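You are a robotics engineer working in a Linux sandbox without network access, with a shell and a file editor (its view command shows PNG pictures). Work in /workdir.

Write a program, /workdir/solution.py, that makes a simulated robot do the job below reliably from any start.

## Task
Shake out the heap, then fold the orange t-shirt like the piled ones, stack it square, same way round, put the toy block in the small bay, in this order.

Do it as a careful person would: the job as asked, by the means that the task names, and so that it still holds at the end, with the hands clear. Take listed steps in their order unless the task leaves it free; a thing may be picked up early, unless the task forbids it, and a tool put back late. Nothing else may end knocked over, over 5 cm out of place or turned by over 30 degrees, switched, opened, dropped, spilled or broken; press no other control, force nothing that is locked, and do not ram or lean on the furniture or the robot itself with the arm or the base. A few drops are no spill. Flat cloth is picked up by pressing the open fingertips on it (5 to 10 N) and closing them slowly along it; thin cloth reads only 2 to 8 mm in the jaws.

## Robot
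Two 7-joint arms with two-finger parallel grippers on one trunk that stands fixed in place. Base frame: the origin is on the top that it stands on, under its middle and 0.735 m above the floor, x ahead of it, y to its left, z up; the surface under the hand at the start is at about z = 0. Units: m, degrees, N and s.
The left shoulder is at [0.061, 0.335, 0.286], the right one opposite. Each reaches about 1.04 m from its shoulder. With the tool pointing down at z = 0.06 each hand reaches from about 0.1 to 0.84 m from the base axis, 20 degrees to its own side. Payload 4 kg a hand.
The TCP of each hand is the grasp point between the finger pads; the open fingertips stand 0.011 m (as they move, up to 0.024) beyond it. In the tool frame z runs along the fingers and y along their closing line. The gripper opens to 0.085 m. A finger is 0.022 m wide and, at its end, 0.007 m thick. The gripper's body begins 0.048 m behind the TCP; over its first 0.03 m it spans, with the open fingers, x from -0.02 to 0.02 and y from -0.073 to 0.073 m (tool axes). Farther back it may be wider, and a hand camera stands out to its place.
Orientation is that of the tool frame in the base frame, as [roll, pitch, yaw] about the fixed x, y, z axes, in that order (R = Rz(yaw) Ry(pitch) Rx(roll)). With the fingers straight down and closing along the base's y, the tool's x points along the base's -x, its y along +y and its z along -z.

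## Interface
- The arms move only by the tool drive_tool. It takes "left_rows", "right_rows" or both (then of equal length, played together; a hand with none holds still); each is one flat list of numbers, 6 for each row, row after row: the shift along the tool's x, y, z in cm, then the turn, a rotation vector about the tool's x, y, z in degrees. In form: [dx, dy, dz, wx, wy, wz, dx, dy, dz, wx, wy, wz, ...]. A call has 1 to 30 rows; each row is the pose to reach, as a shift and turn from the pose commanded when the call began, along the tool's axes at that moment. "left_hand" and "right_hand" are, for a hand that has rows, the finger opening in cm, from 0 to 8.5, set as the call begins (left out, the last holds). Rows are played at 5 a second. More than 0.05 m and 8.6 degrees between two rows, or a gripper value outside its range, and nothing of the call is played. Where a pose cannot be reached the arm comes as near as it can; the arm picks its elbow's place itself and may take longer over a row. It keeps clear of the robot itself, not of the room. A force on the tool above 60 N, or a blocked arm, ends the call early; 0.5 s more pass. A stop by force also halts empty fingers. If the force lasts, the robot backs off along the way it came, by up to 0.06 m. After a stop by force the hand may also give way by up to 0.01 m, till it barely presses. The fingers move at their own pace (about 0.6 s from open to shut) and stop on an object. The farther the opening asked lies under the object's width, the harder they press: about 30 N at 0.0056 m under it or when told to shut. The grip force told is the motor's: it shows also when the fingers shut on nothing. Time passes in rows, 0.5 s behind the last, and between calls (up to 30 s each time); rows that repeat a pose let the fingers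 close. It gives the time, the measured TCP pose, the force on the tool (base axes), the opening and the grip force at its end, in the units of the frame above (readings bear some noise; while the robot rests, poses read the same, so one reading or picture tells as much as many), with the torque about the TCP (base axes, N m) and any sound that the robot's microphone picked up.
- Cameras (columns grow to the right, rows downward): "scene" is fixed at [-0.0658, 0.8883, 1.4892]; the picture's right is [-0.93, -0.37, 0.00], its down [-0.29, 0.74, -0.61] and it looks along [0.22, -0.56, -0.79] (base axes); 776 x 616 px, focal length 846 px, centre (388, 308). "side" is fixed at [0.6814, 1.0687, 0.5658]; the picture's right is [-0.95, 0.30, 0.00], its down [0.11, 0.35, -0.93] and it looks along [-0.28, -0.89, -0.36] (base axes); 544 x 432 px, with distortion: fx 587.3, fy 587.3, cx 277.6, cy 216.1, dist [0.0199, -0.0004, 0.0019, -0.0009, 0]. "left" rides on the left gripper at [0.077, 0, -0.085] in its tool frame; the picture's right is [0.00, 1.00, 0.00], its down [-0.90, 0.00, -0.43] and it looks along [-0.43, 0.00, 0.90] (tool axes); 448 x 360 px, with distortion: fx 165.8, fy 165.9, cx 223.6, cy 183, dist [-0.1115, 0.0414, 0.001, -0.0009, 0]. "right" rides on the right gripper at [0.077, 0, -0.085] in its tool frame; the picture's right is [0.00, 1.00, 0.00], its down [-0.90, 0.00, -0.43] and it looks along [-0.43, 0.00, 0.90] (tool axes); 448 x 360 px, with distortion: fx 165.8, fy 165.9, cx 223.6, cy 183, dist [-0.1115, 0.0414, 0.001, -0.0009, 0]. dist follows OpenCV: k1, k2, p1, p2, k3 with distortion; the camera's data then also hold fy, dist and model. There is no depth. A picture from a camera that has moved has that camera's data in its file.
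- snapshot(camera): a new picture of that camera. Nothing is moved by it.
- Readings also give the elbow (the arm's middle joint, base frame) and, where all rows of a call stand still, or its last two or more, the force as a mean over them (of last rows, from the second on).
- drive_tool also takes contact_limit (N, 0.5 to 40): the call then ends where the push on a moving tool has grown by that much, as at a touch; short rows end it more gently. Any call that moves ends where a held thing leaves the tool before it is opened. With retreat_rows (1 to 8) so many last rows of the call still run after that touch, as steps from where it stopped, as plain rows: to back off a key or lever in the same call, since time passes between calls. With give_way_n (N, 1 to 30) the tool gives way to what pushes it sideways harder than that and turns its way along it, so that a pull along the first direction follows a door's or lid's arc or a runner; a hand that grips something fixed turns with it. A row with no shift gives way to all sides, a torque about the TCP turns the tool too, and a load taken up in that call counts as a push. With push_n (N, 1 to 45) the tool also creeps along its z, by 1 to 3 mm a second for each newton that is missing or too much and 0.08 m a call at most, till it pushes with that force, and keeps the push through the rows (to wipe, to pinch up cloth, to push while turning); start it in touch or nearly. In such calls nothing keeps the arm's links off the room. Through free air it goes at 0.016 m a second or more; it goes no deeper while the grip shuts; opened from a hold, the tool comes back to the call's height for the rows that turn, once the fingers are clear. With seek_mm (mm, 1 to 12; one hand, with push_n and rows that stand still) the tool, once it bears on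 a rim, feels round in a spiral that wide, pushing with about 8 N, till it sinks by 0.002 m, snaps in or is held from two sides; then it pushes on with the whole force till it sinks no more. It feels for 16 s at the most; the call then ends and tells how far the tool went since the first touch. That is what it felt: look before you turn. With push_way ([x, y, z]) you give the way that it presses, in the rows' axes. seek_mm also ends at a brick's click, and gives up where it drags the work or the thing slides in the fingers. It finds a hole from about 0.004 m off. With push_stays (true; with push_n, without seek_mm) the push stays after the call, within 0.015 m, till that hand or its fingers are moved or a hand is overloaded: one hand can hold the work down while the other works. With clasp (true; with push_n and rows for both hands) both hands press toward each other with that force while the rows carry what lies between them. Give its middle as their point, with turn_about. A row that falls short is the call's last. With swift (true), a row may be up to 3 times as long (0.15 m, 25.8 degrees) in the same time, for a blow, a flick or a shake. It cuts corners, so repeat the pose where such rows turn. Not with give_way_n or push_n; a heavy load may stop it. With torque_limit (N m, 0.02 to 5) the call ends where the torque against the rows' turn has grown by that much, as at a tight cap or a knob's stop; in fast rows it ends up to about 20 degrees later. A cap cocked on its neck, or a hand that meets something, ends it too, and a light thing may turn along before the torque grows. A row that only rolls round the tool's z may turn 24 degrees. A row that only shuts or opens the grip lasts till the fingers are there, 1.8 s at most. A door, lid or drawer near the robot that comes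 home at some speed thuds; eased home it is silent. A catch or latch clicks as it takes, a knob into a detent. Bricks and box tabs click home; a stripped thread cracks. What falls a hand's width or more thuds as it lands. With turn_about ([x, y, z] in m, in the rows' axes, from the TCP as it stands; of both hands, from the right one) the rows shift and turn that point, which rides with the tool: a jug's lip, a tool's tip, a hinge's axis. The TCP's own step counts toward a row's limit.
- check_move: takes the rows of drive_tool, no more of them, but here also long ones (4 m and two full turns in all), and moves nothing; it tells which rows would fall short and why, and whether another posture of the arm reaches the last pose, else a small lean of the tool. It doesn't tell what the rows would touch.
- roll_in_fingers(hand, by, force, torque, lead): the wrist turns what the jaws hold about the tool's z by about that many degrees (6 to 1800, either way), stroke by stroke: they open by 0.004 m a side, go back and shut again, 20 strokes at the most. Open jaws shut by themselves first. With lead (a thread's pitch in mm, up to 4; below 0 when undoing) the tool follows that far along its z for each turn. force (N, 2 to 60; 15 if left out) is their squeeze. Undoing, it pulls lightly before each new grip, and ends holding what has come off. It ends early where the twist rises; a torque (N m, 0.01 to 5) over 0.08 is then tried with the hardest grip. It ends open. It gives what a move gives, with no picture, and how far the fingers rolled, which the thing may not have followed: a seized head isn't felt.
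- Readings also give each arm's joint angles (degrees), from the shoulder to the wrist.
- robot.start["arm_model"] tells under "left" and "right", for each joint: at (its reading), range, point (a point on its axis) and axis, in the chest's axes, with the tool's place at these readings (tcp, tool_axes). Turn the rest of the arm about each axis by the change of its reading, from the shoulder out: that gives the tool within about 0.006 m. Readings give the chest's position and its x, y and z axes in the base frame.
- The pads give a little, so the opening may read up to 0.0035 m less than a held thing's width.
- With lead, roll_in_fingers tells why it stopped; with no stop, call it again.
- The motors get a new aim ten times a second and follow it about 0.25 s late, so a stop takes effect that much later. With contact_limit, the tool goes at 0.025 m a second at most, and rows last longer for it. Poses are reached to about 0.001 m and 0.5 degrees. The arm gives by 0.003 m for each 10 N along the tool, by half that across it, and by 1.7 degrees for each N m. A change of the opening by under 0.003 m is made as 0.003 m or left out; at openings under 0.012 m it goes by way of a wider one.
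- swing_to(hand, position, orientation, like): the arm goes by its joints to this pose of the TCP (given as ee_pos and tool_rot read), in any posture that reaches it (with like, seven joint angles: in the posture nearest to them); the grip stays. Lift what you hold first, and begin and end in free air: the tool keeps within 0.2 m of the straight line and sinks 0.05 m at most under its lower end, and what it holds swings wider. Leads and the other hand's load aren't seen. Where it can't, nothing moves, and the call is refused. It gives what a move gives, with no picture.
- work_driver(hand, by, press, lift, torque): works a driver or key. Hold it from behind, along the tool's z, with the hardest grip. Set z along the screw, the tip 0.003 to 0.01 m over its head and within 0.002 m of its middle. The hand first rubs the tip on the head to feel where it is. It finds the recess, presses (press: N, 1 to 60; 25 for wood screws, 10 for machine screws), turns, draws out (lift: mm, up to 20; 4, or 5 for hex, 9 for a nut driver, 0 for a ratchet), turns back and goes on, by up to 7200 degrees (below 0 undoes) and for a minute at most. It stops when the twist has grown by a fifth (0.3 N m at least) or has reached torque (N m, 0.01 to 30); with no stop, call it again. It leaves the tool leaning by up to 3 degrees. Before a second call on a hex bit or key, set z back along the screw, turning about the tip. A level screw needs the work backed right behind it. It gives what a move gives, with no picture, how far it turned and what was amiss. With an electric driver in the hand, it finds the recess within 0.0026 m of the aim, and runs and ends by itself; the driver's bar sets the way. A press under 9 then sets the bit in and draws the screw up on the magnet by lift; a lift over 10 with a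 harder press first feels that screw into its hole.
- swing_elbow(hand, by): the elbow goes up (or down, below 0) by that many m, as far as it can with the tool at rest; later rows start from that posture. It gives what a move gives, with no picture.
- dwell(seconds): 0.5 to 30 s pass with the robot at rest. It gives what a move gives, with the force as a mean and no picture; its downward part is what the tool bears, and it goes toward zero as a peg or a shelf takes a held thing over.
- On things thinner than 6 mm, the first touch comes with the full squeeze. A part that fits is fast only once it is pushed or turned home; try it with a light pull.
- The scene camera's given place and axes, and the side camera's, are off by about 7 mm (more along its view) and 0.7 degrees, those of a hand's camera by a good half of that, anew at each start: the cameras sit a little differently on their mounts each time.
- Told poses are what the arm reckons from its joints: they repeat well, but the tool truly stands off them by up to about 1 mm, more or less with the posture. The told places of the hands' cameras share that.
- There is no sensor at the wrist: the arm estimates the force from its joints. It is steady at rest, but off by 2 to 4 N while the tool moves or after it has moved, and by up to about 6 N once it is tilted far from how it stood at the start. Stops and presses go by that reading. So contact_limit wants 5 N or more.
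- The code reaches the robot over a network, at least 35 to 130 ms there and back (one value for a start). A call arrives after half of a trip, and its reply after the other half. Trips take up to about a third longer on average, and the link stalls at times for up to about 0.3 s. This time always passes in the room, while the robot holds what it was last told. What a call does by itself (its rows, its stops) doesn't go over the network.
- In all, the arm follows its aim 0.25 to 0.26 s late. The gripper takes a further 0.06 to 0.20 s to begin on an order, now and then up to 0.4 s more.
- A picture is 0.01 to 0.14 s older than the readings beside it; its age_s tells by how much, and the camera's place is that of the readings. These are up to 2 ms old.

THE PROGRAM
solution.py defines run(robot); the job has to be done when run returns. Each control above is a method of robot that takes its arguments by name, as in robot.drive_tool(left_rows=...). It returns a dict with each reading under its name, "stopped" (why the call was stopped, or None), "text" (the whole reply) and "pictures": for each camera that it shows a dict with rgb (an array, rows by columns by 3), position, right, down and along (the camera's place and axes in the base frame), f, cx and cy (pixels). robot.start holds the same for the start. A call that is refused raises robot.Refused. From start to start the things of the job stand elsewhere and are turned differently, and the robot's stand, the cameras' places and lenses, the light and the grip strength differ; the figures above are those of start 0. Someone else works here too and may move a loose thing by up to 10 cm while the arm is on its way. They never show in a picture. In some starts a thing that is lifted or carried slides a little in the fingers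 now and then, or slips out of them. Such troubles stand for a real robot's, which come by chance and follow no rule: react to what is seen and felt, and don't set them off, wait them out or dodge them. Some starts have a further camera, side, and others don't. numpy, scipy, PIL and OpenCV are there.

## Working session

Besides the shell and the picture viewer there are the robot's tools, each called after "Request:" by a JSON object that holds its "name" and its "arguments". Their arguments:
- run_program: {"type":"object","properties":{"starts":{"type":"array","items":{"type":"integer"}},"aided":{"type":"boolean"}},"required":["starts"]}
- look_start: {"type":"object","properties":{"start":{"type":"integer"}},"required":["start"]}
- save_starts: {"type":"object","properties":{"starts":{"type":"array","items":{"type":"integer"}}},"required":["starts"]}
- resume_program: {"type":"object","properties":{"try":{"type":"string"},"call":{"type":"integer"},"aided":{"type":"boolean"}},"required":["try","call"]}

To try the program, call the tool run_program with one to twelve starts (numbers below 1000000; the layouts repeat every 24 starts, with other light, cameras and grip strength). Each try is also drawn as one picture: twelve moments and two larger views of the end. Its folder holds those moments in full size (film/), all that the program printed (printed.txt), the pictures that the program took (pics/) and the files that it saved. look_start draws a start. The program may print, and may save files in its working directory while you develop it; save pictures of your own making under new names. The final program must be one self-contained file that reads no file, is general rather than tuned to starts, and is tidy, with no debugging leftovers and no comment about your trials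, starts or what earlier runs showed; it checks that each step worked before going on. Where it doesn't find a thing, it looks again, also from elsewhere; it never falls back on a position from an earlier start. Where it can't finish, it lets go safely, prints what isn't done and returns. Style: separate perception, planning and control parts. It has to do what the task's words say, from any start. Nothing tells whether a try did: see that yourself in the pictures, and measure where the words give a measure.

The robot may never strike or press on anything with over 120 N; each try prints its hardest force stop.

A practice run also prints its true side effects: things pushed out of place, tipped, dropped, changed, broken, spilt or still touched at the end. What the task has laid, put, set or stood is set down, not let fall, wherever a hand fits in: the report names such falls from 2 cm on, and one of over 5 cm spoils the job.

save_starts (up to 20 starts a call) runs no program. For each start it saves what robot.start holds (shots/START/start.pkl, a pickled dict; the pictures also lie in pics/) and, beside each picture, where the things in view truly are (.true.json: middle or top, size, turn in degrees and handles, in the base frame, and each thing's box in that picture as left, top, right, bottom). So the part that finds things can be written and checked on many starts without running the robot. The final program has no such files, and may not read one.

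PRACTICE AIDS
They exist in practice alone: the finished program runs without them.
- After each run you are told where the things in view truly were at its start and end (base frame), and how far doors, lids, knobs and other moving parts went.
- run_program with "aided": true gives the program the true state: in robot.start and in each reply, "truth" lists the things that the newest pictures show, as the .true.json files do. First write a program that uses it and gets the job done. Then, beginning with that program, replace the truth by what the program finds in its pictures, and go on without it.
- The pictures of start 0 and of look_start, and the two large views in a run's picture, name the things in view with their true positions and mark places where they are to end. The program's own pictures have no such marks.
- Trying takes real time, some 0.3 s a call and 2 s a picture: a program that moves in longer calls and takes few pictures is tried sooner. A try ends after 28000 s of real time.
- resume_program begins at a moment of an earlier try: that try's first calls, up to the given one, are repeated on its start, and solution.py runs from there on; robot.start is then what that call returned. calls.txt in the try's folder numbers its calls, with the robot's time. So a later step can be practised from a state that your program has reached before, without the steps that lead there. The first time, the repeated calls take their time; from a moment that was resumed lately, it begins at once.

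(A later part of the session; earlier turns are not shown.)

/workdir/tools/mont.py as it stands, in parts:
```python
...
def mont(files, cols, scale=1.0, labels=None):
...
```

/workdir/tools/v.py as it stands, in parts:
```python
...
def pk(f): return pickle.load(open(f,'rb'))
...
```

View /workdir/out/a.png

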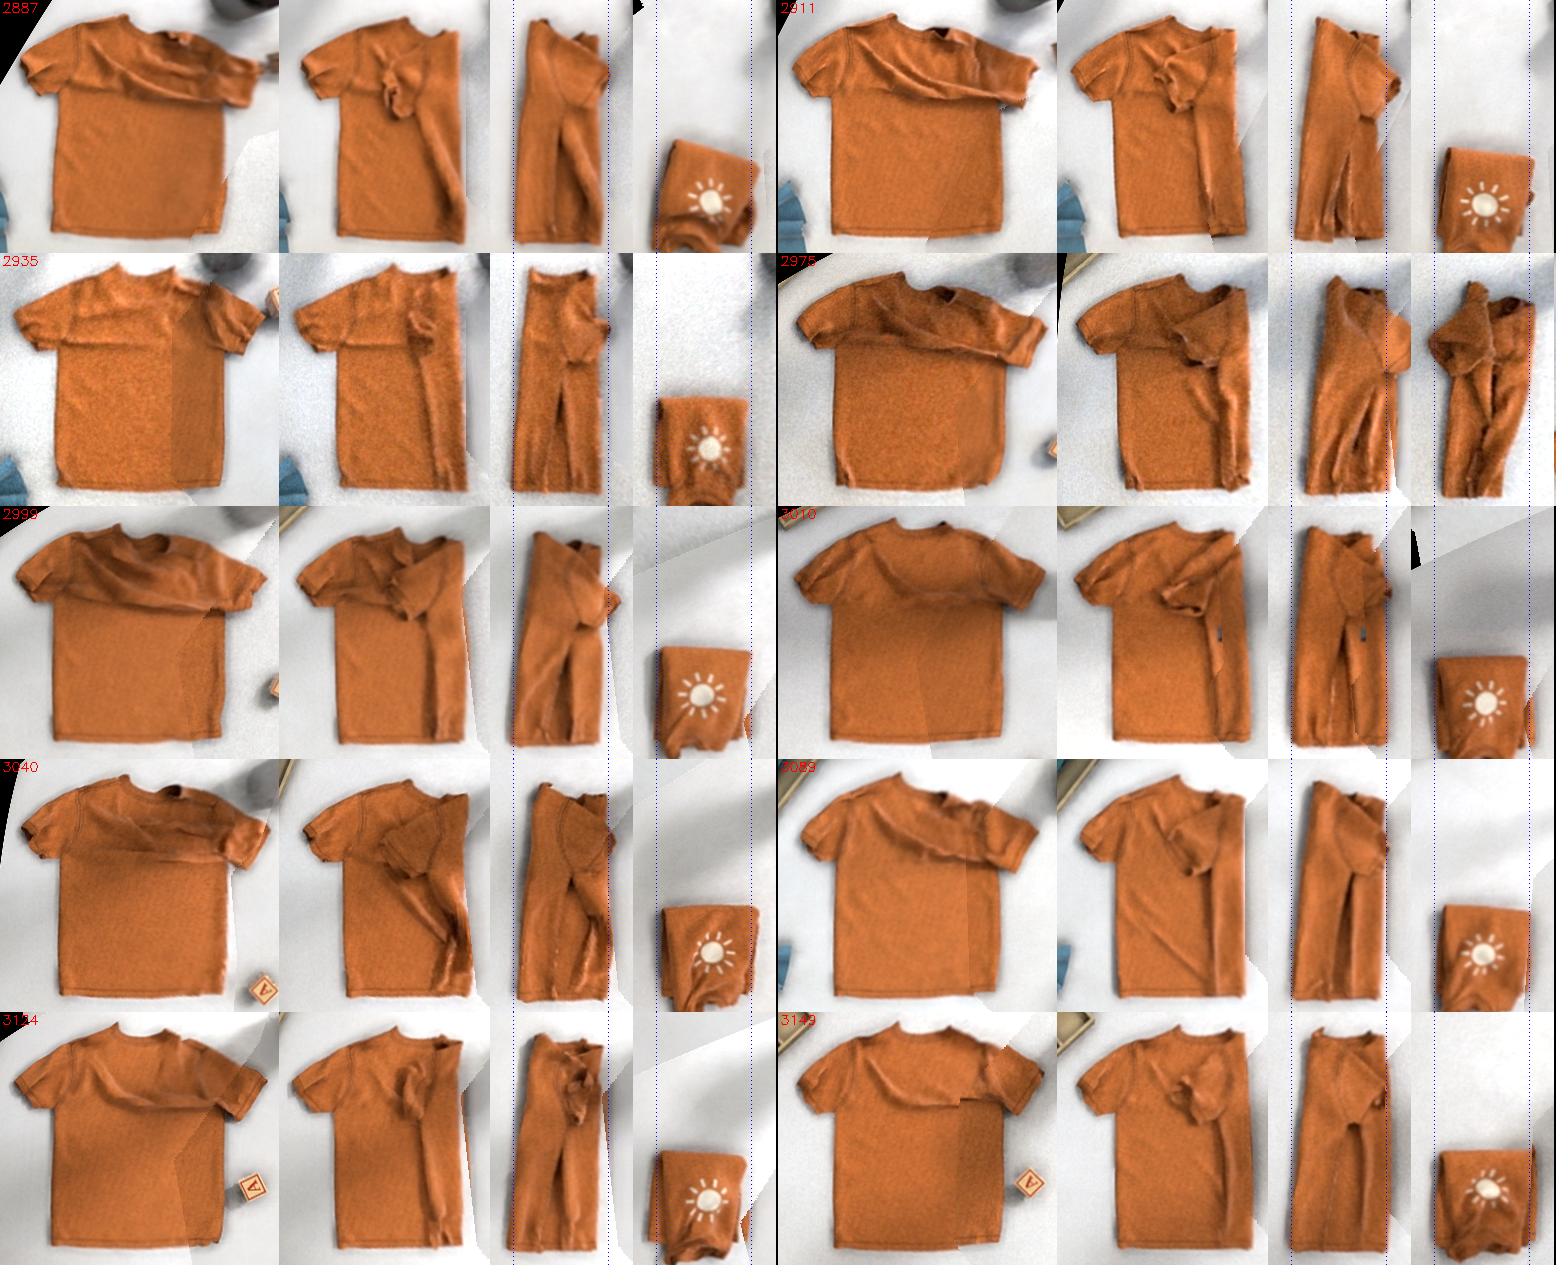

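```bash
cd /workdir; cat tools/v.py | head -30; python - <<'EOF'
from tools.s import *
ims=[];lab=[]
for d in ['runs/024_start2935','runs/024_start2887','runs/024_start2911','runs/027_start3775','runs/027_start3943','runs/023_start2599']:
    for h in ('left','right'):
        ims.append(pk(f'{d}/s1_{h}.pkl')['rgb'][:,:,::-1].copy()); lab.append(d[-4:]+h)
cv2.imwrite('out/a.png',mont(ims,4,0.75,lab))
EOF
grep -A4 "^s1 strain" runs/024_start2935/log.txt | head -20 | cut -c1-200
```

```text
import sys,glob,os; sys.path.insert(0,'/workdir/tools')
from geo import *
def pk(f): return pickle.load(open(f,'rb'))
def dirs(n): return sorted(glob.glob(f'/workdir/runs/{n:03d}_*'),key=lambda d:int(''.join(c for c in d.split('start')[-1].split('_')[0] if c.isdigit())))
def rgb(p,size=None,g=1.5):
    o=np.clip(p['rgb'][:,:,::-1]*float(g),0,255).astype(np.uint8)
    return cv2.resize(o,size,interpolation=cv2.INTER_CUBIC if size[0]>o.shape[1] else cv2.INTER_AREA) if size else o
s1 strain 0 choices 4 clear 4
     l 125:-11,11 116:-10,16 107:-7,21
     r -54:-1,3 -63:-2,5 -72:-5,17
     elbows_up True 
   #12 drive_tool 7 {'left_hand': 2.0, 'right_hand': 2.0} t 33.6 real 12 None
--
s1 strain 0 choices 4 clear 4
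     l 132:-15,2
     r -48:-5,20
     elbows_up True 
   #17 drive_tool 5 {'left_hand': 2.0, 'right_hand': 2.0} t 37.4 real 2 None
--
s1 strain 0 choices 4 clear 4
     l 120:-31,7 124:-21,1 128:-18,2 132:-15,2
     r -45:-1,1 -46:-3,3 -47:-4,4 -48:-5,6
     elbows_up True 
   #36 swing_to 0 {'hand': 'left', 'position': [0.09351779471635746, 0.1810316508551222, 0.09609555529208895], 'like': [52.34005301695892, 31.076093607820958, 0.0, 131.63407960195877, -16.173251323864
--
s1 strain 0 choices 4 clear 4
     l 113:-38,5 118:-29,1 122:-20,-4 127:-17,0 132:-15,2
```

View /workdir/out/a.png

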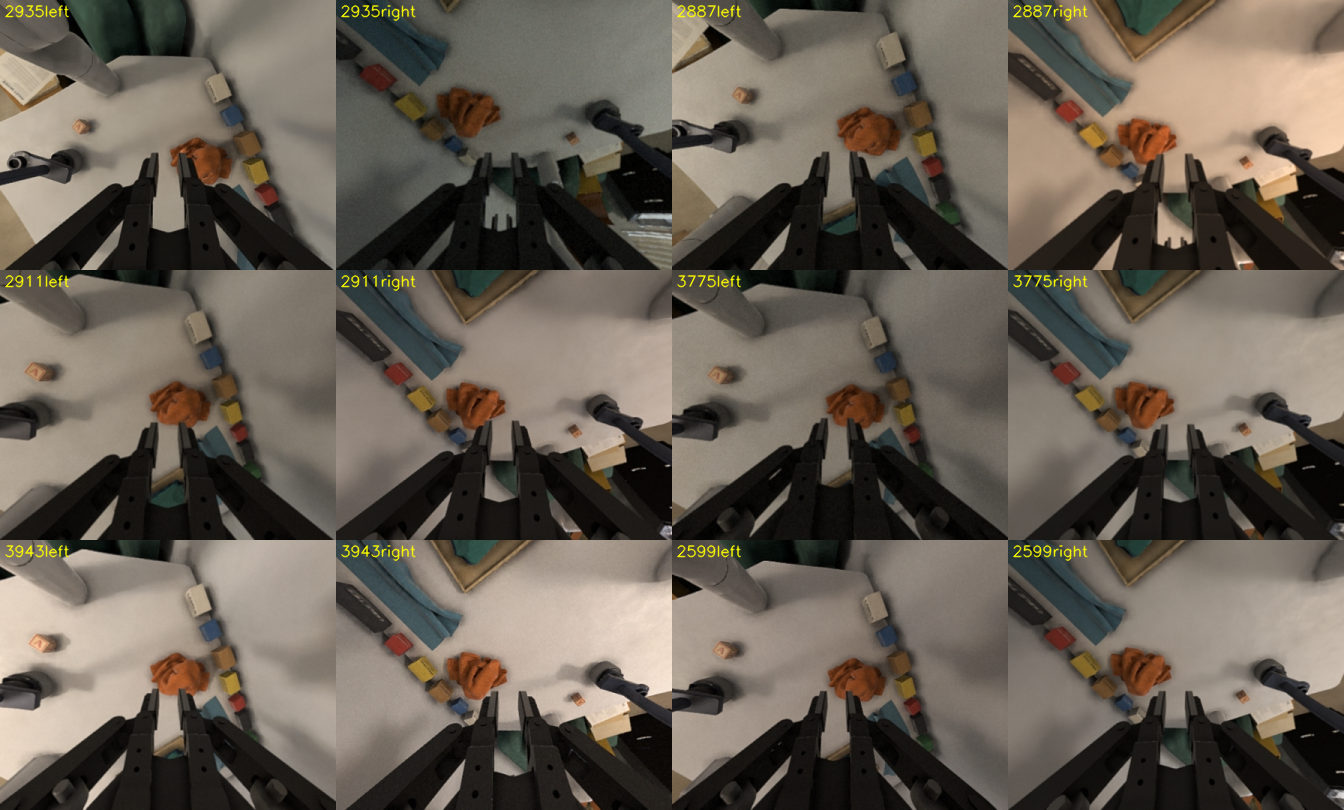

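```bash
cd /workdir && ls && wc -l src/*.py && cat build.sh && cat src/a_head.py && cat src/b_see.py
```

```text
build.sh
exp
out
pics
runs
shots
solution.py
src
src_009
src_010
src_014
src_017
src_018
src_019
src_022
src_023
src_024
src_026
start0
tools
   70 src/a_head.py
  391 src/b_see.py
  491 src/c_plan.py
  190 src/d_ctl.py
  245 src/e_job.py
 1387 total
#!/bin/bash
cd /workdir; cat src/a_head.py src/b_see.py src/c_plan.py src/d_ctl.py src/e_job.py "$@" > solution.py
"""Shake out a t-shirt, fold it, stack it on the pile and put the toy block away.

Parts: geometry, perception (pictures -> places), planning (places -> hand paths),
control (paths -> robot calls) and the job itself. Units are m and degrees.
"""
import contextlib
import itertools
import math
from collections import namedtuple

import cv2
import numpy as np
from scipy.spatial.transform import Rotation

HANDS = ("left", "right")
SIDE = {"left": 1, "right": -1}


class Setback(Exception):
    """A step did not work."""


# ---------------------------------------------------------------- geometry

def unit(heading):
    return np.array([math.cos(math.radians(heading)), math.sin(math.radians(heading))])


def heading_of(vector):
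    return math.degrees(math.atan2(vector[1], vector[0]))


def wrap(angle):
    return (angle + 180) % 360 - 180


class Frame:
    """A place on the table with a heading: 'ahead' runs along it, 'left' across it."""

    def __init__(self, origin, heading):
        self.origin, self.heading = np.array(origin[:2], float), heading
        self.axes = np.array([unit(heading), unit(heading + 90)])

    def at(self, ahead, left=0.0):
        return self.origin + ahead * self.axes[0] + left * self.axes[1]

    def local(self, points):
        return (np.asarray(points)[..., :2] - self.origin) @ self.axes.T


class Box(Frame):
    """A rectangle about its middle, 'length' along the heading."""

    def __init__(self, origin, heading, length, width):
        super().__init__(origin, heading)
        self.length, self.width = length, width

    def corners(self):
        return np.array([self.at(a * self.length / 2, b * self.width / 2)
                         for a, b in ((1, 1), (1, -1), (-1, -1), (-1, 1))])

    def contains(self, points, margin=0.0):
        return (abs(self.local(points)) < (self.length / 2 + margin, self.width / 2 + margin)).all(-1)

    def facing(self, heading):
        """The same rectangle, described from the side nearest to this heading."""
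        quarters = round(wrap(heading - self.heading) / 90)
        size = (self.width, self.length) if quarters % 2 else (self.length, self.width)
        return Box(self.origin, wrap(self.heading + 90 * quarters), *size)


# -------------------------------------------------------------- perception

# Colours as ranges of log(red/green) and log(green/blue), with the table top as white.
ORANGE = ((0.36, 1.4), (0.36, 1.4))
TEAL = ((-0.9, -0.36), (-0.06, 0.14))
TRAY_WOOD = ((0.04, 0.24), (0.13, 0.45))
BLOCK_WOOD = ((0.12, 1.5), (0.14, 0.6))
TABLE_GREY = ((-0.07, 0.07), (-0.08, 0.09))
PACKETS = (((0.6, 1.4), (-0.1, 0.25)), ((0.03, 0.27), (0.58, 1.3)),
           ((-0.8, -0.35), (0.2, 0.45)), ((-0.6, -0.25), (-0.5, -0.25)))
LETTER_RED = 0.29

PILE_TOP, TRAY_RIM, BLOCK_SIZE, PACKET_MIDDLE = 0.047, 0.018, 0.04, 0.03
BODY_WIDTH, SHOULDER_GRIP = 0.315, 0.11


class View:
    """One picture, balanced to the table's white, to be read at points of the base frame."""

    def __init__(self, picture, opening=None, offset=(0, 0, 0)):
        self.camera, self.on_hand = picture, opening is not None
        self.axes = np.array([picture[name] for name in ("right", "down", "along")], float)
        self.position = picture["position"] + offset @ self.axes
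        image = cv2.GaussianBlur(picture["rgb"].astype(np.float32), (0, 0), 0.7) + 4
        self.clear = np.ones(image.shape[:2], np.float32)
        if opening is not None:
            row, column = np.indices(self.clear.shape)
            below = row - picture["cy"] - 5
            self.clear[(below > 0) & (abs(column - picture["cx"]) < 22 + 700 * opening + 1.25 * below)] = 0
        pixels = image[self.clear > 0][::7]
        light = pixels.mean(1)
        pale = (np.ptp(pixels, axis=1) < 0.3 * pixels.max(1)) & (light > np.percentile(light, 45))
        self.image = image / np.median(pixels[pale] if pale.any() else pixels, axis=0)

    def project(self, points):
        camera, rays = self.camera, (points - self.position) @ self.axes.T
        depth = np.maximum(rays[..., 2], 1e-3)
        x, y = rays[..., 0] / depth, rays[..., 1] / depth
        k1, k2, p1, p2, k3 = camera.get("dist", np.zeros(5))
        r2 = np.minimum(x * x + y * y, 25)
        gain = 1 + r2 * (k1 + r2 * (k2 + r2 * k3))
        x, y = (x * gain + 2 * p1 * x * y + p2 * (r2 + 2 * x * x),
                y * gain + 2 * p2 * x * y + p1 * (r2 + 2 * y * y))
        return (np.clip(camera["cx"] + camera["f"] * x, -9, 9999).astype(np.float32),
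                np.clip(camera["cy"] + camera.get("fy", camera["f"]) * y, -9, 9999).astype(np.float32))


def mount_offset(view, tcp, tool):
    """How far a hand's camera sits off its told place, in its own axes, judged by the wide open fingers."""
    face, inside, end = 0.0128, 0.0425, -0.0277
    along, across = end + np.linspace(0.0012, 0.028, 9), inside + np.array([0.001, 0.003, 0.005])
    light = list(itertools.product([face], across, along))
    dark = [*itertools.product(face - np.array([0.0015, 0.005]), [inside], along),
            *itertools.product([face], across, (end - 0.001, end - 0.003))]
    marks = np.vstack([np.multiply(light + dark, (1, sign, 1)) for sign in (1, -1)])
    pattern = np.tile([1] * len(light) + [-1] * len(dark), 2)
    pattern = (pattern - pattern.mean()) / pattern.std()
    grey, offset = np.log(view.image.mean(2)), np.zeros(3)
    for step, count in ((0.0015, 10), (0.0003, 6)):
        offsets = offset + step * np.array(list(itertools.product(range(-count, count + 1), repeat=3)))
        seen = cv2.remap(grey, *view.project(tcp + (marks - offsets[:, None]) @ tool.T), cv2.INTER_LINEAR)
        match = (seen * pattern).mean(1) / (seen.std(1) + 0.02)
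        offset = offsets[match.argmax()]
    return view.axes @ tool @ offset * (match.max() > 0.7)


class Grid:
    """Square cells over a box on the table; rows run ahead and columns to the left."""

    def __init__(self, box, cell):
        self.box, self.cell = box, cell
        ahead, left = np.meshgrid(np.arange(-box.length / 2, box.length / 2, cell),
                                  np.arange(-box.width / 2, box.width / 2, cell), indexing="ij")
        self.points = box.origin + np.dstack([ahead, left]) @ box.axes

    def index(self, points):
        cells = (self.box.local(points) + (self.box.length / 2, self.box.width / 2)) / self.cell
        cells = np.clip(np.rint(cells).astype(int), 0, np.array(self.points.shape[:2]) - 1)
        return cells[..., 0], cells[..., 1]

    def disc(self, radius):
        size = 2 * round(radius / self.cell) + 1
        return cv2.getStructuringElement(cv2.MORPH_ELLIPSE, (size, size))

    def morph(self, mask, operation, radius):
        return cv2.morphologyEx(mask.astype(np.uint8), operation, self.disc(radius)) > 0

    def around(self, mask, width):
        return self.morph(mask, cv2.MORPH_DILATE, width) & ~self.morph(mask, cv2.MORPH_DILATE, 0.012)

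    def blobs(self, mask, smallest, largest=10.0):
        """The connected parts of a mask with an area in this range, the largest first."""
        count, labels, stats, _ = cv2.connectedComponentsWithStats(mask.astype(np.uint8))
        areas = stats[:, cv2.CC_STAT_AREA] * self.cell ** 2
        return [labels == k for k in sorted(range(1, count), key=lambda k: -areas[k])
                if smallest <= areas[k] <= largest]

    def outline(self, mask):
        contours, _ = cv2.findContours(mask.astype(np.uint8), cv2.RETR_EXTERNAL, cv2.CHAIN_APPROX_NONE)
        cells = max(contours, key=len)[:, 0]
        return self.points[cells[:, 1], cells[:, 0]]


class Plan:
    """What a view shows of a level plane, seen from straight above."""

    def __init__(self, view, grid, height):
        u, v = view.project(np.dstack([grid.points, np.full(grid.points.shape[:2], height)]))
        self.seen = cv2.remap(view.clear, u, v, cv2.INTER_LINEAR) > 0.99
        colour = np.log(cv2.remap(view.image, u, v, cv2.INTER_LINEAR, borderValue=(1, 1, 1)))
        self.red, self.yellow = colour[..., 0] - colour[..., 1], colour[..., 1] - colour[..., 2]
        self.light = np.exp(colour.max(2))

    def coloured(self, colour):
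        (red_low, red_high), (yellow_low, yellow_high) = colour
        return ((self.red > red_low) & (self.red < red_high)
                & (self.yellow > yellow_low) & (self.yellow < yellow_high) & (self.light > 0.1))

    def bare(self):
        return self.coloured(TABLE_GREY) & (self.light > 0.42)


TABLE_GRID = Grid(Box((0.45, 0), 0, 1.2, 1.9), 0.004)


def agreed(plans, masks):
    """The cells that are set in every plan that sees them: tall things lose their smear."""
    seen = np.any([plan.seen for plan in plans], axis=0)
    return seen & np.all([mask | ~plan.seen for plan, mask in zip(plans, masks)], axis=0)


def bounding_box(points):
    middle, size, angle = cv2.minAreaRect(points.astype(np.float32))
    return Box(middle, angle, *size)


def edge(points, frame, start, end):
    """The line (offset, slope) that bounds the points ahead of the frame, over a stretch across it."""
    ahead, left = frame.local(points).T
    stations = np.linspace(start, end, 13)
    near = [ahead[abs(left - station) < 0.004] for station in stations]
    if sum(len(part) > 0 for part in near) < 7:
        raise Setback("an edge is not in sight")
    across, reach = np.array([(station, part.max()) for station, part in zip(stations, near) if len(part)]).T
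    first, second = np.triu_indices(len(across), 3)
    slope = np.median((reach[second] - reach[first]) / (across[second] - across[first]))
    return np.median(reach - slope * across), slope


def fitted_box(points, heading):
    """The rectangle through the middle stretches of an outline's four sides."""
    box = bounding_box(points).facing(heading)
    for _ in range(2):
        spans = (0.36 * box.width, 0.36 * box.length) * 2
        sides = [edge(points, Frame(box.origin, box.heading + 90 * k), -span, span) for k, span in enumerate(spans)]
        (front, left, back, right), slopes = np.array(sides).T
        turn = math.degrees(math.atan(np.average(slopes, weights=np.square(spans))))
        box = Box(box.at((front - back) / 2, (left - right) / 2), box.heading - turn, front + back, left + right)
    return box


def find_back_wall(views):
    """The row of packets along the back wall, as a frame that faces the wall."""
    spots = []
    for view in views:
        plan = Plan(view, TABLE_GRID, PACKET_MIDDLE)
        for colour in PACKETS:
            mask = TABLE_GRID.morph(plan.coloured(colour) & (plan.light > 0.3), cv2.MORPH_OPEN, 0.008)
            spots += [TABLE_GRID.points[blob].mean(0) for blob in TABLE_GRID.blobs(mask, 0.0009, 0.009)]
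    spots = np.array([spot for spot in spots if spot[0] > 0.25])
    best = spots[:0]
    for one, other in itertools.combinations(spots, 2):
        if np.linalg.norm(one - other) > 0.15:
            row = spots[abs(Frame(one, heading_of(other - one)).local(spots)[:, 1]) < 0.02]
            best = max(best, row, key=len)
    if len(best) < 3:
        return None
    normal = np.linalg.svd(best - best.mean(0))[2][1]
    return Frame(best.mean(0), heading_of(normal * np.sign(normal @ best.mean(0))))


def spot(views, colour, ground):
    """Roughly where cloth of this colour lies on that ground, even if it is partly hidden."""
    spots = []
    for view in views:
        plan = Plan(view, TABLE_GRID, 0.04)
        for blob in TABLE_GRID.blobs(TABLE_GRID.morph(plan.coloured(colour) & plan.seen, cv2.MORPH_OPEN, 0.008), 0.004):
            share = plan.coloured(ground)[TABLE_GRID.around(blob, 0.06) & plan.seen].mean()
            if share > 0.2:
                spots.append((share * blob.sum(), TABLE_GRID.points[blob].mean(0)))
    return max(spots, key=lambda item: item[0])[1] if spots else None


def find_cloth(views, grid, height):
    """The cells that the orange shirt covers."""
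    plans = [Plan(view, grid, height) for view in views]
    mask = grid.morph(agreed(plans, [plan.coloured(ORANGE) for plan in plans]), cv2.MORPH_CLOSE, 0.004)
    blobs = grid.blobs(mask, 0.012)
    return blobs[0] if blobs else None


def collar_strength(view, box, height):
    """How much seam shows in the middle of the box's front end."""
    grid = Grid(Box(box.at(box.length / 2 - 0.045), box.heading, 0.05, 0.09), 0.002)
    light = np.log(Plan(view, grid, height).light)
    return np.abs(cv2.GaussianBlur(light, (0, 0), 1) - cv2.GaussianBlur(light, (0, 0), 4)).mean()


def find_pile(view):
    """The top shirt of the pile, heading for its collar, if the view shows all of it."""
    plan = Plan(view, TABLE_GRID, PILE_TOP)
    for blob in TABLE_GRID.blobs(plan.coloured(TEAL) & plan.seen, 0.02, 0.07):
        rim = TABLE_GRID.morph(blob, cv2.MORPH_DILATE, 0.036) & ~blob
        if plan.seen[rim].all() and plan.coloured(TRAY_WOOD)[rim].mean() > 0.2:
            grid = Grid(Box(TABLE_GRID.points[blob].mean(0), 0, 0.4, 0.4), 0.002)
            points = grid.outline(grid.blobs(Plan(view, grid, PILE_TOP - 0.008).coloured(TEAL), 0)[0])
            rough = bounding_box(points)
            pile = fitted_box(points, rough.heading + (0 if rough.length > rough.width else 90))
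            return max(pile, pile.facing(pile.heading + 180), key=lambda box: collar_strength(view, box, PILE_TOP))
    return None


def find_tray(view, pile):
    """The tray that the pile lies in, heading for its small bay."""
    grid = Grid(Box(pile.origin, pile.heading, 0.56, 0.4), 0.002)
    plan = Plan(view, grid, TRAY_RIM)
    mask = grid.morph(plan.coloured(TRAY_WOOD) | plan.coloured(TEAL) | plan.coloured(ORANGE), cv2.MORPH_CLOSE, 0.012)
    blobs = grid.blobs(grid.morph(mask, cv2.MORPH_OPEN, 0.01), 0.05)
    if not blobs:
        raise Setback("the tray is not in sight")
    tray = fitted_box(grid.outline(blobs[0]), pile.heading)
    return tray.facing(heading_of(tray.origin - pile.origin))


def block_colour(view, grid, height, tray):
    """The cells that show the block's wood, leaving out those in line with the tray."""
    plan = Plan(view, grid, height)
    mask = plan.coloured(BLOCK_WOOD) & plan.seen
    if tray:
        eye, above = view.position[:2], view.position[2]
        mask &= ~tray.contains(eye + (grid.points - eye) * (above - TRAY_RIM) / (above - height), 0.005)
    return plan, mask


def find_block(views, wall, tray):
    """The toy block on the bare table, from the view that looks down on it most steeply."""
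    found = []
    for view in views:
        plan, mask = block_colour(view, TABLE_GRID, BLOCK_SIZE, tray)
        for blob in TABLE_GRID.blobs(TABLE_GRID.morph(mask, cv2.MORPH_OPEN, 0.008), 0.0009, 0.005):
            middle = TABLE_GRID.points[blob].mean(0)
            lettered = np.percentile(plan.red[blob], 90) > LETTER_RED
            alone = plan.bare()[TABLE_GRID.around(blob, 0.03)].mean() > (0.4 if tray else 0.55)
            if lettered and alone and wall.local(middle)[0] < -0.08:
                offset = view.position[:2] - middle
                found.append((np.linalg.norm(offset) / view.position[2], view, middle))
    if not found:
        return None
    _, view, middle = min(found, key=lambda item: item[0])
    grid = Grid(Box(middle, 0, 0.14, 0.14), 0.001)
    (_, top), (low, foot) = (block_colour(view, grid, height, tray) for height in (BLOCK_SIZE, 0.004))
    mask = grid.morph(top & (foot | ~low.seen), cv2.MORPH_CLOSE, 0.003)
    blobs = grid.blobs(grid.morph(mask, cv2.MORPH_OPEN, 0.003), 0.0005)
    return bounding_box(grid.outline(blobs[0])) if blobs else None


def block_is_in(view, bay):
    grid = Grid(Box(bay.origin, bay.heading, 0.044, 0.21), 0.002)
    plan = Plan(view, grid, BLOCK_SIZE)
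    return ((plan.red > LETTER_RED) & plan.seen).sum() * grid.cell ** 2 > 0.00025


def free_room(views, cloth, solids):
    """For each cell of the table, how far it is to the nearest thing that is not the shirt."""
    plans = [Plan(view, TABLE_GRID, 0.0) for view in views]
    taken = agreed(plans, [~plan.bare() & ~plan.coloured(ORANGE) for plan in plans])
    taken &= ~TABLE_GRID.morph(cloth, cv2.MORPH_DILATE, 0.03)
    taken = TABLE_GRID.morph(taken, cv2.MORPH_OPEN, 0.008)
    for box in solids:
        taken |= box.contains(TABLE_GRID.points)
    return cv2.distanceTransform((~taken).astype(np.uint8), cv2.DIST_L2, 5) * TABLE_GRID.cell


def cloth_outline(views, near, height):
    grid = Grid(Box(near, 0, 0.84, 0.84), 0.002)
    mask = find_cloth(views, grid, height)
    if mask is None:
        raise Setback("the shirt is not in sight")
    return grid.outline(mask)


def tip_of(outline, heading, near=None):
    """The point of an outline, or of its part near a place, that sticks out farthest along a heading."""
    points = outline if near is None else outline[np.linalg.norm(outline - near, axis=1) < 0.03]
    if not len(points):
        raise Setback("a sleeve is not where it was")
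    reach = points @ unit(heading)
    return points[reach > reach.max() - 0.003].mean(0)


def find_sleeves(views, near, heading):
    """The two corners that stick out of the heap farthest from each other, each seen from its own side."""
    hull = cv2.convexHull(cloth_outline(views.values(), near, 0.005).astype(np.float32))[:, 0]
    spans = np.linalg.norm(hull[:, None] - hull, axis=2)
    left = max(np.unravel_index(spans.argmax(), spans.shape), key=lambda k: hull[k] @ unit(heading + 90))
    far = hull[spans[left] > spans.max() - 0.015]
    across = heading_of(hull[left] - far.mean(0))
    corners = {"left": (across, hull[left]), "right": (across + 153, far[(far @ unit(across + 90)).argmax()])}
    return {hand: tip_of(cloth_outline([views[hand]], near, 0.003), *corners[hand]) for hand in HANDS}


def flap_edge(view, crease, left):
    """Where the shoulder seam of a flap that lies folded over a crease shows as a dark line, if it does."""
    grid = Grid(Box(crease.at(0.09, left), crease.heading, 0.2, 0.07), 0.001)
    light = np.log(Plan(view, grid, 0.005).light)
    dark = np.clip(cv2.GaussianBlur(light, (0, 0), 6) - cv2.GaussianBlur(light, (0, 0), 1.2), -0.06, 0.06)
    depth, slope, across = np.meshgrid(np.arange(0.055, 0.13, 0.001), np.arange(0.15, 0.75, 0.05),
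                                       np.linspace(-0.03, 0.03, 31), indexing="ij")
    lines = crease.origin + np.stack([depth - slope * across * np.sign(left), left + across], -1) @ crease.axes
    darkness = dark[grid.index(lines)].mean(2).max(1)
    return crease.at(depth[darkness.argmax(), 0, 0], left) if darkness.max() > 0.03 else None


def find_seams(views, crease):
    """Both shoulder seams of a shirt whose top lies folded over a crease, if both show."""
    seams = {hand: flap_edge(views[hand], crease, 0.01 + SHOULDER_GRIP * SIDE[hand]) for hand in HANDS}
    return None if any(seam is None for seam in seams.values()) else seams


class Shape:
    """An outline, measured in a frame."""

    def __init__(self, outline, frame):
        self.frame, self.local = frame, frame.local(outline)

    def reach(self, axis, sign, station):
        near = self.local[abs(self.local[:, 1 - axis] - station) < 0.006, axis] * sign
        if not len(near):
            raise Setback("the shirt is out of shape")
        return sign * near.max()

    def back(self, left):
        """Where the outline's back end is, at a place across it."""
        return self.reach(0, -1, left)

    def side(self, sign, ahead):
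        """Where the outline's left (+1) or right (-1) side is, at a place along it."""
        return self.reach(1, sign, ahead)

    def cuff(self, sign):
        """The outer end of a sleeve."""
        upper = self.local[self.local[:, 0] < self.local[:, 0].min() + 0.2]
        reach = upper[:, 1] * sign
        return np.array([upper[reach > reach.max() - 0.015, 0].mean(), sign * reach.max()])


class Sleeves(Shape):
    """A shirt that has been laid down, however well. Its frame stands between the cuffs and heads for the hem."""

    def __init__(self, outline, heading):
        self.tips = {hand: tip_of(outline, heading + 110 * SIDE[hand]) for hand in HANDS}
        across = self.tips["left"] - self.tips["right"]
        super().__init__(outline, Frame(self.tips["right"] + across / 2, heading_of(across) - 90))
        self.apart = np.linalg.norm(across) > 0.33 and abs(wrap(self.frame.heading - heading)) < 35
        self.shoulders_out = self.local[abs(self.local[:, 1]) < 0.12, 0].min() < -0.05


class Spread(Shape):
    """A shirt that lies spread out. Its frame stands mid-hem and heads from the collar to the hem."""

    def __init__(self, outline, heading):
        reach = Frame((0, 0), heading).local(outline)
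        lower = reach[reach[:, 0] > reach[:, 0].max() - 0.15, 1]
        frame = Frame(Frame((0, 0), heading).at(reach[:, 0].max(), (lower.min() + lower.max()) / 2), heading)
        for _ in range(3):
            hem, hem_slope = edge(outline, frame, -0.11, 0.11)
            left, left_slope = edge(outline, Frame(frame.origin, frame.heading + 90), 0.04, 0.16)
            right, right_slope = edge(outline, Frame(frame.origin, frame.heading - 90), -0.16, -0.04)
            left, right = left + 0.1 * left_slope, right - 0.1 * right_slope
            turn = math.degrees(math.atan((2 * hem_slope + left_slope + right_slope) / 4))
            frame = Frame(frame.at(hem, (left - right) / 2), frame.heading - turn)
        super().__init__(outline, frame)
        self.width = left + right
        self.length, slope = edge(outline, Frame(frame.origin, frame.heading + 180), -0.11, 0.11)
        self.top = Frame(frame.at(-self.length), frame.heading - math.degrees(math.atan(slope)))

    def is_even(self, sleeves, length):
        """Whether the body has its full width and at least this length, and lies square to the sleeves."""
        return (abs(self.width - BODY_WIDTH) < 0.03 and self.length > length
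                and abs(wrap(self.frame.heading - sleeves.frame.heading)) < 12)
```

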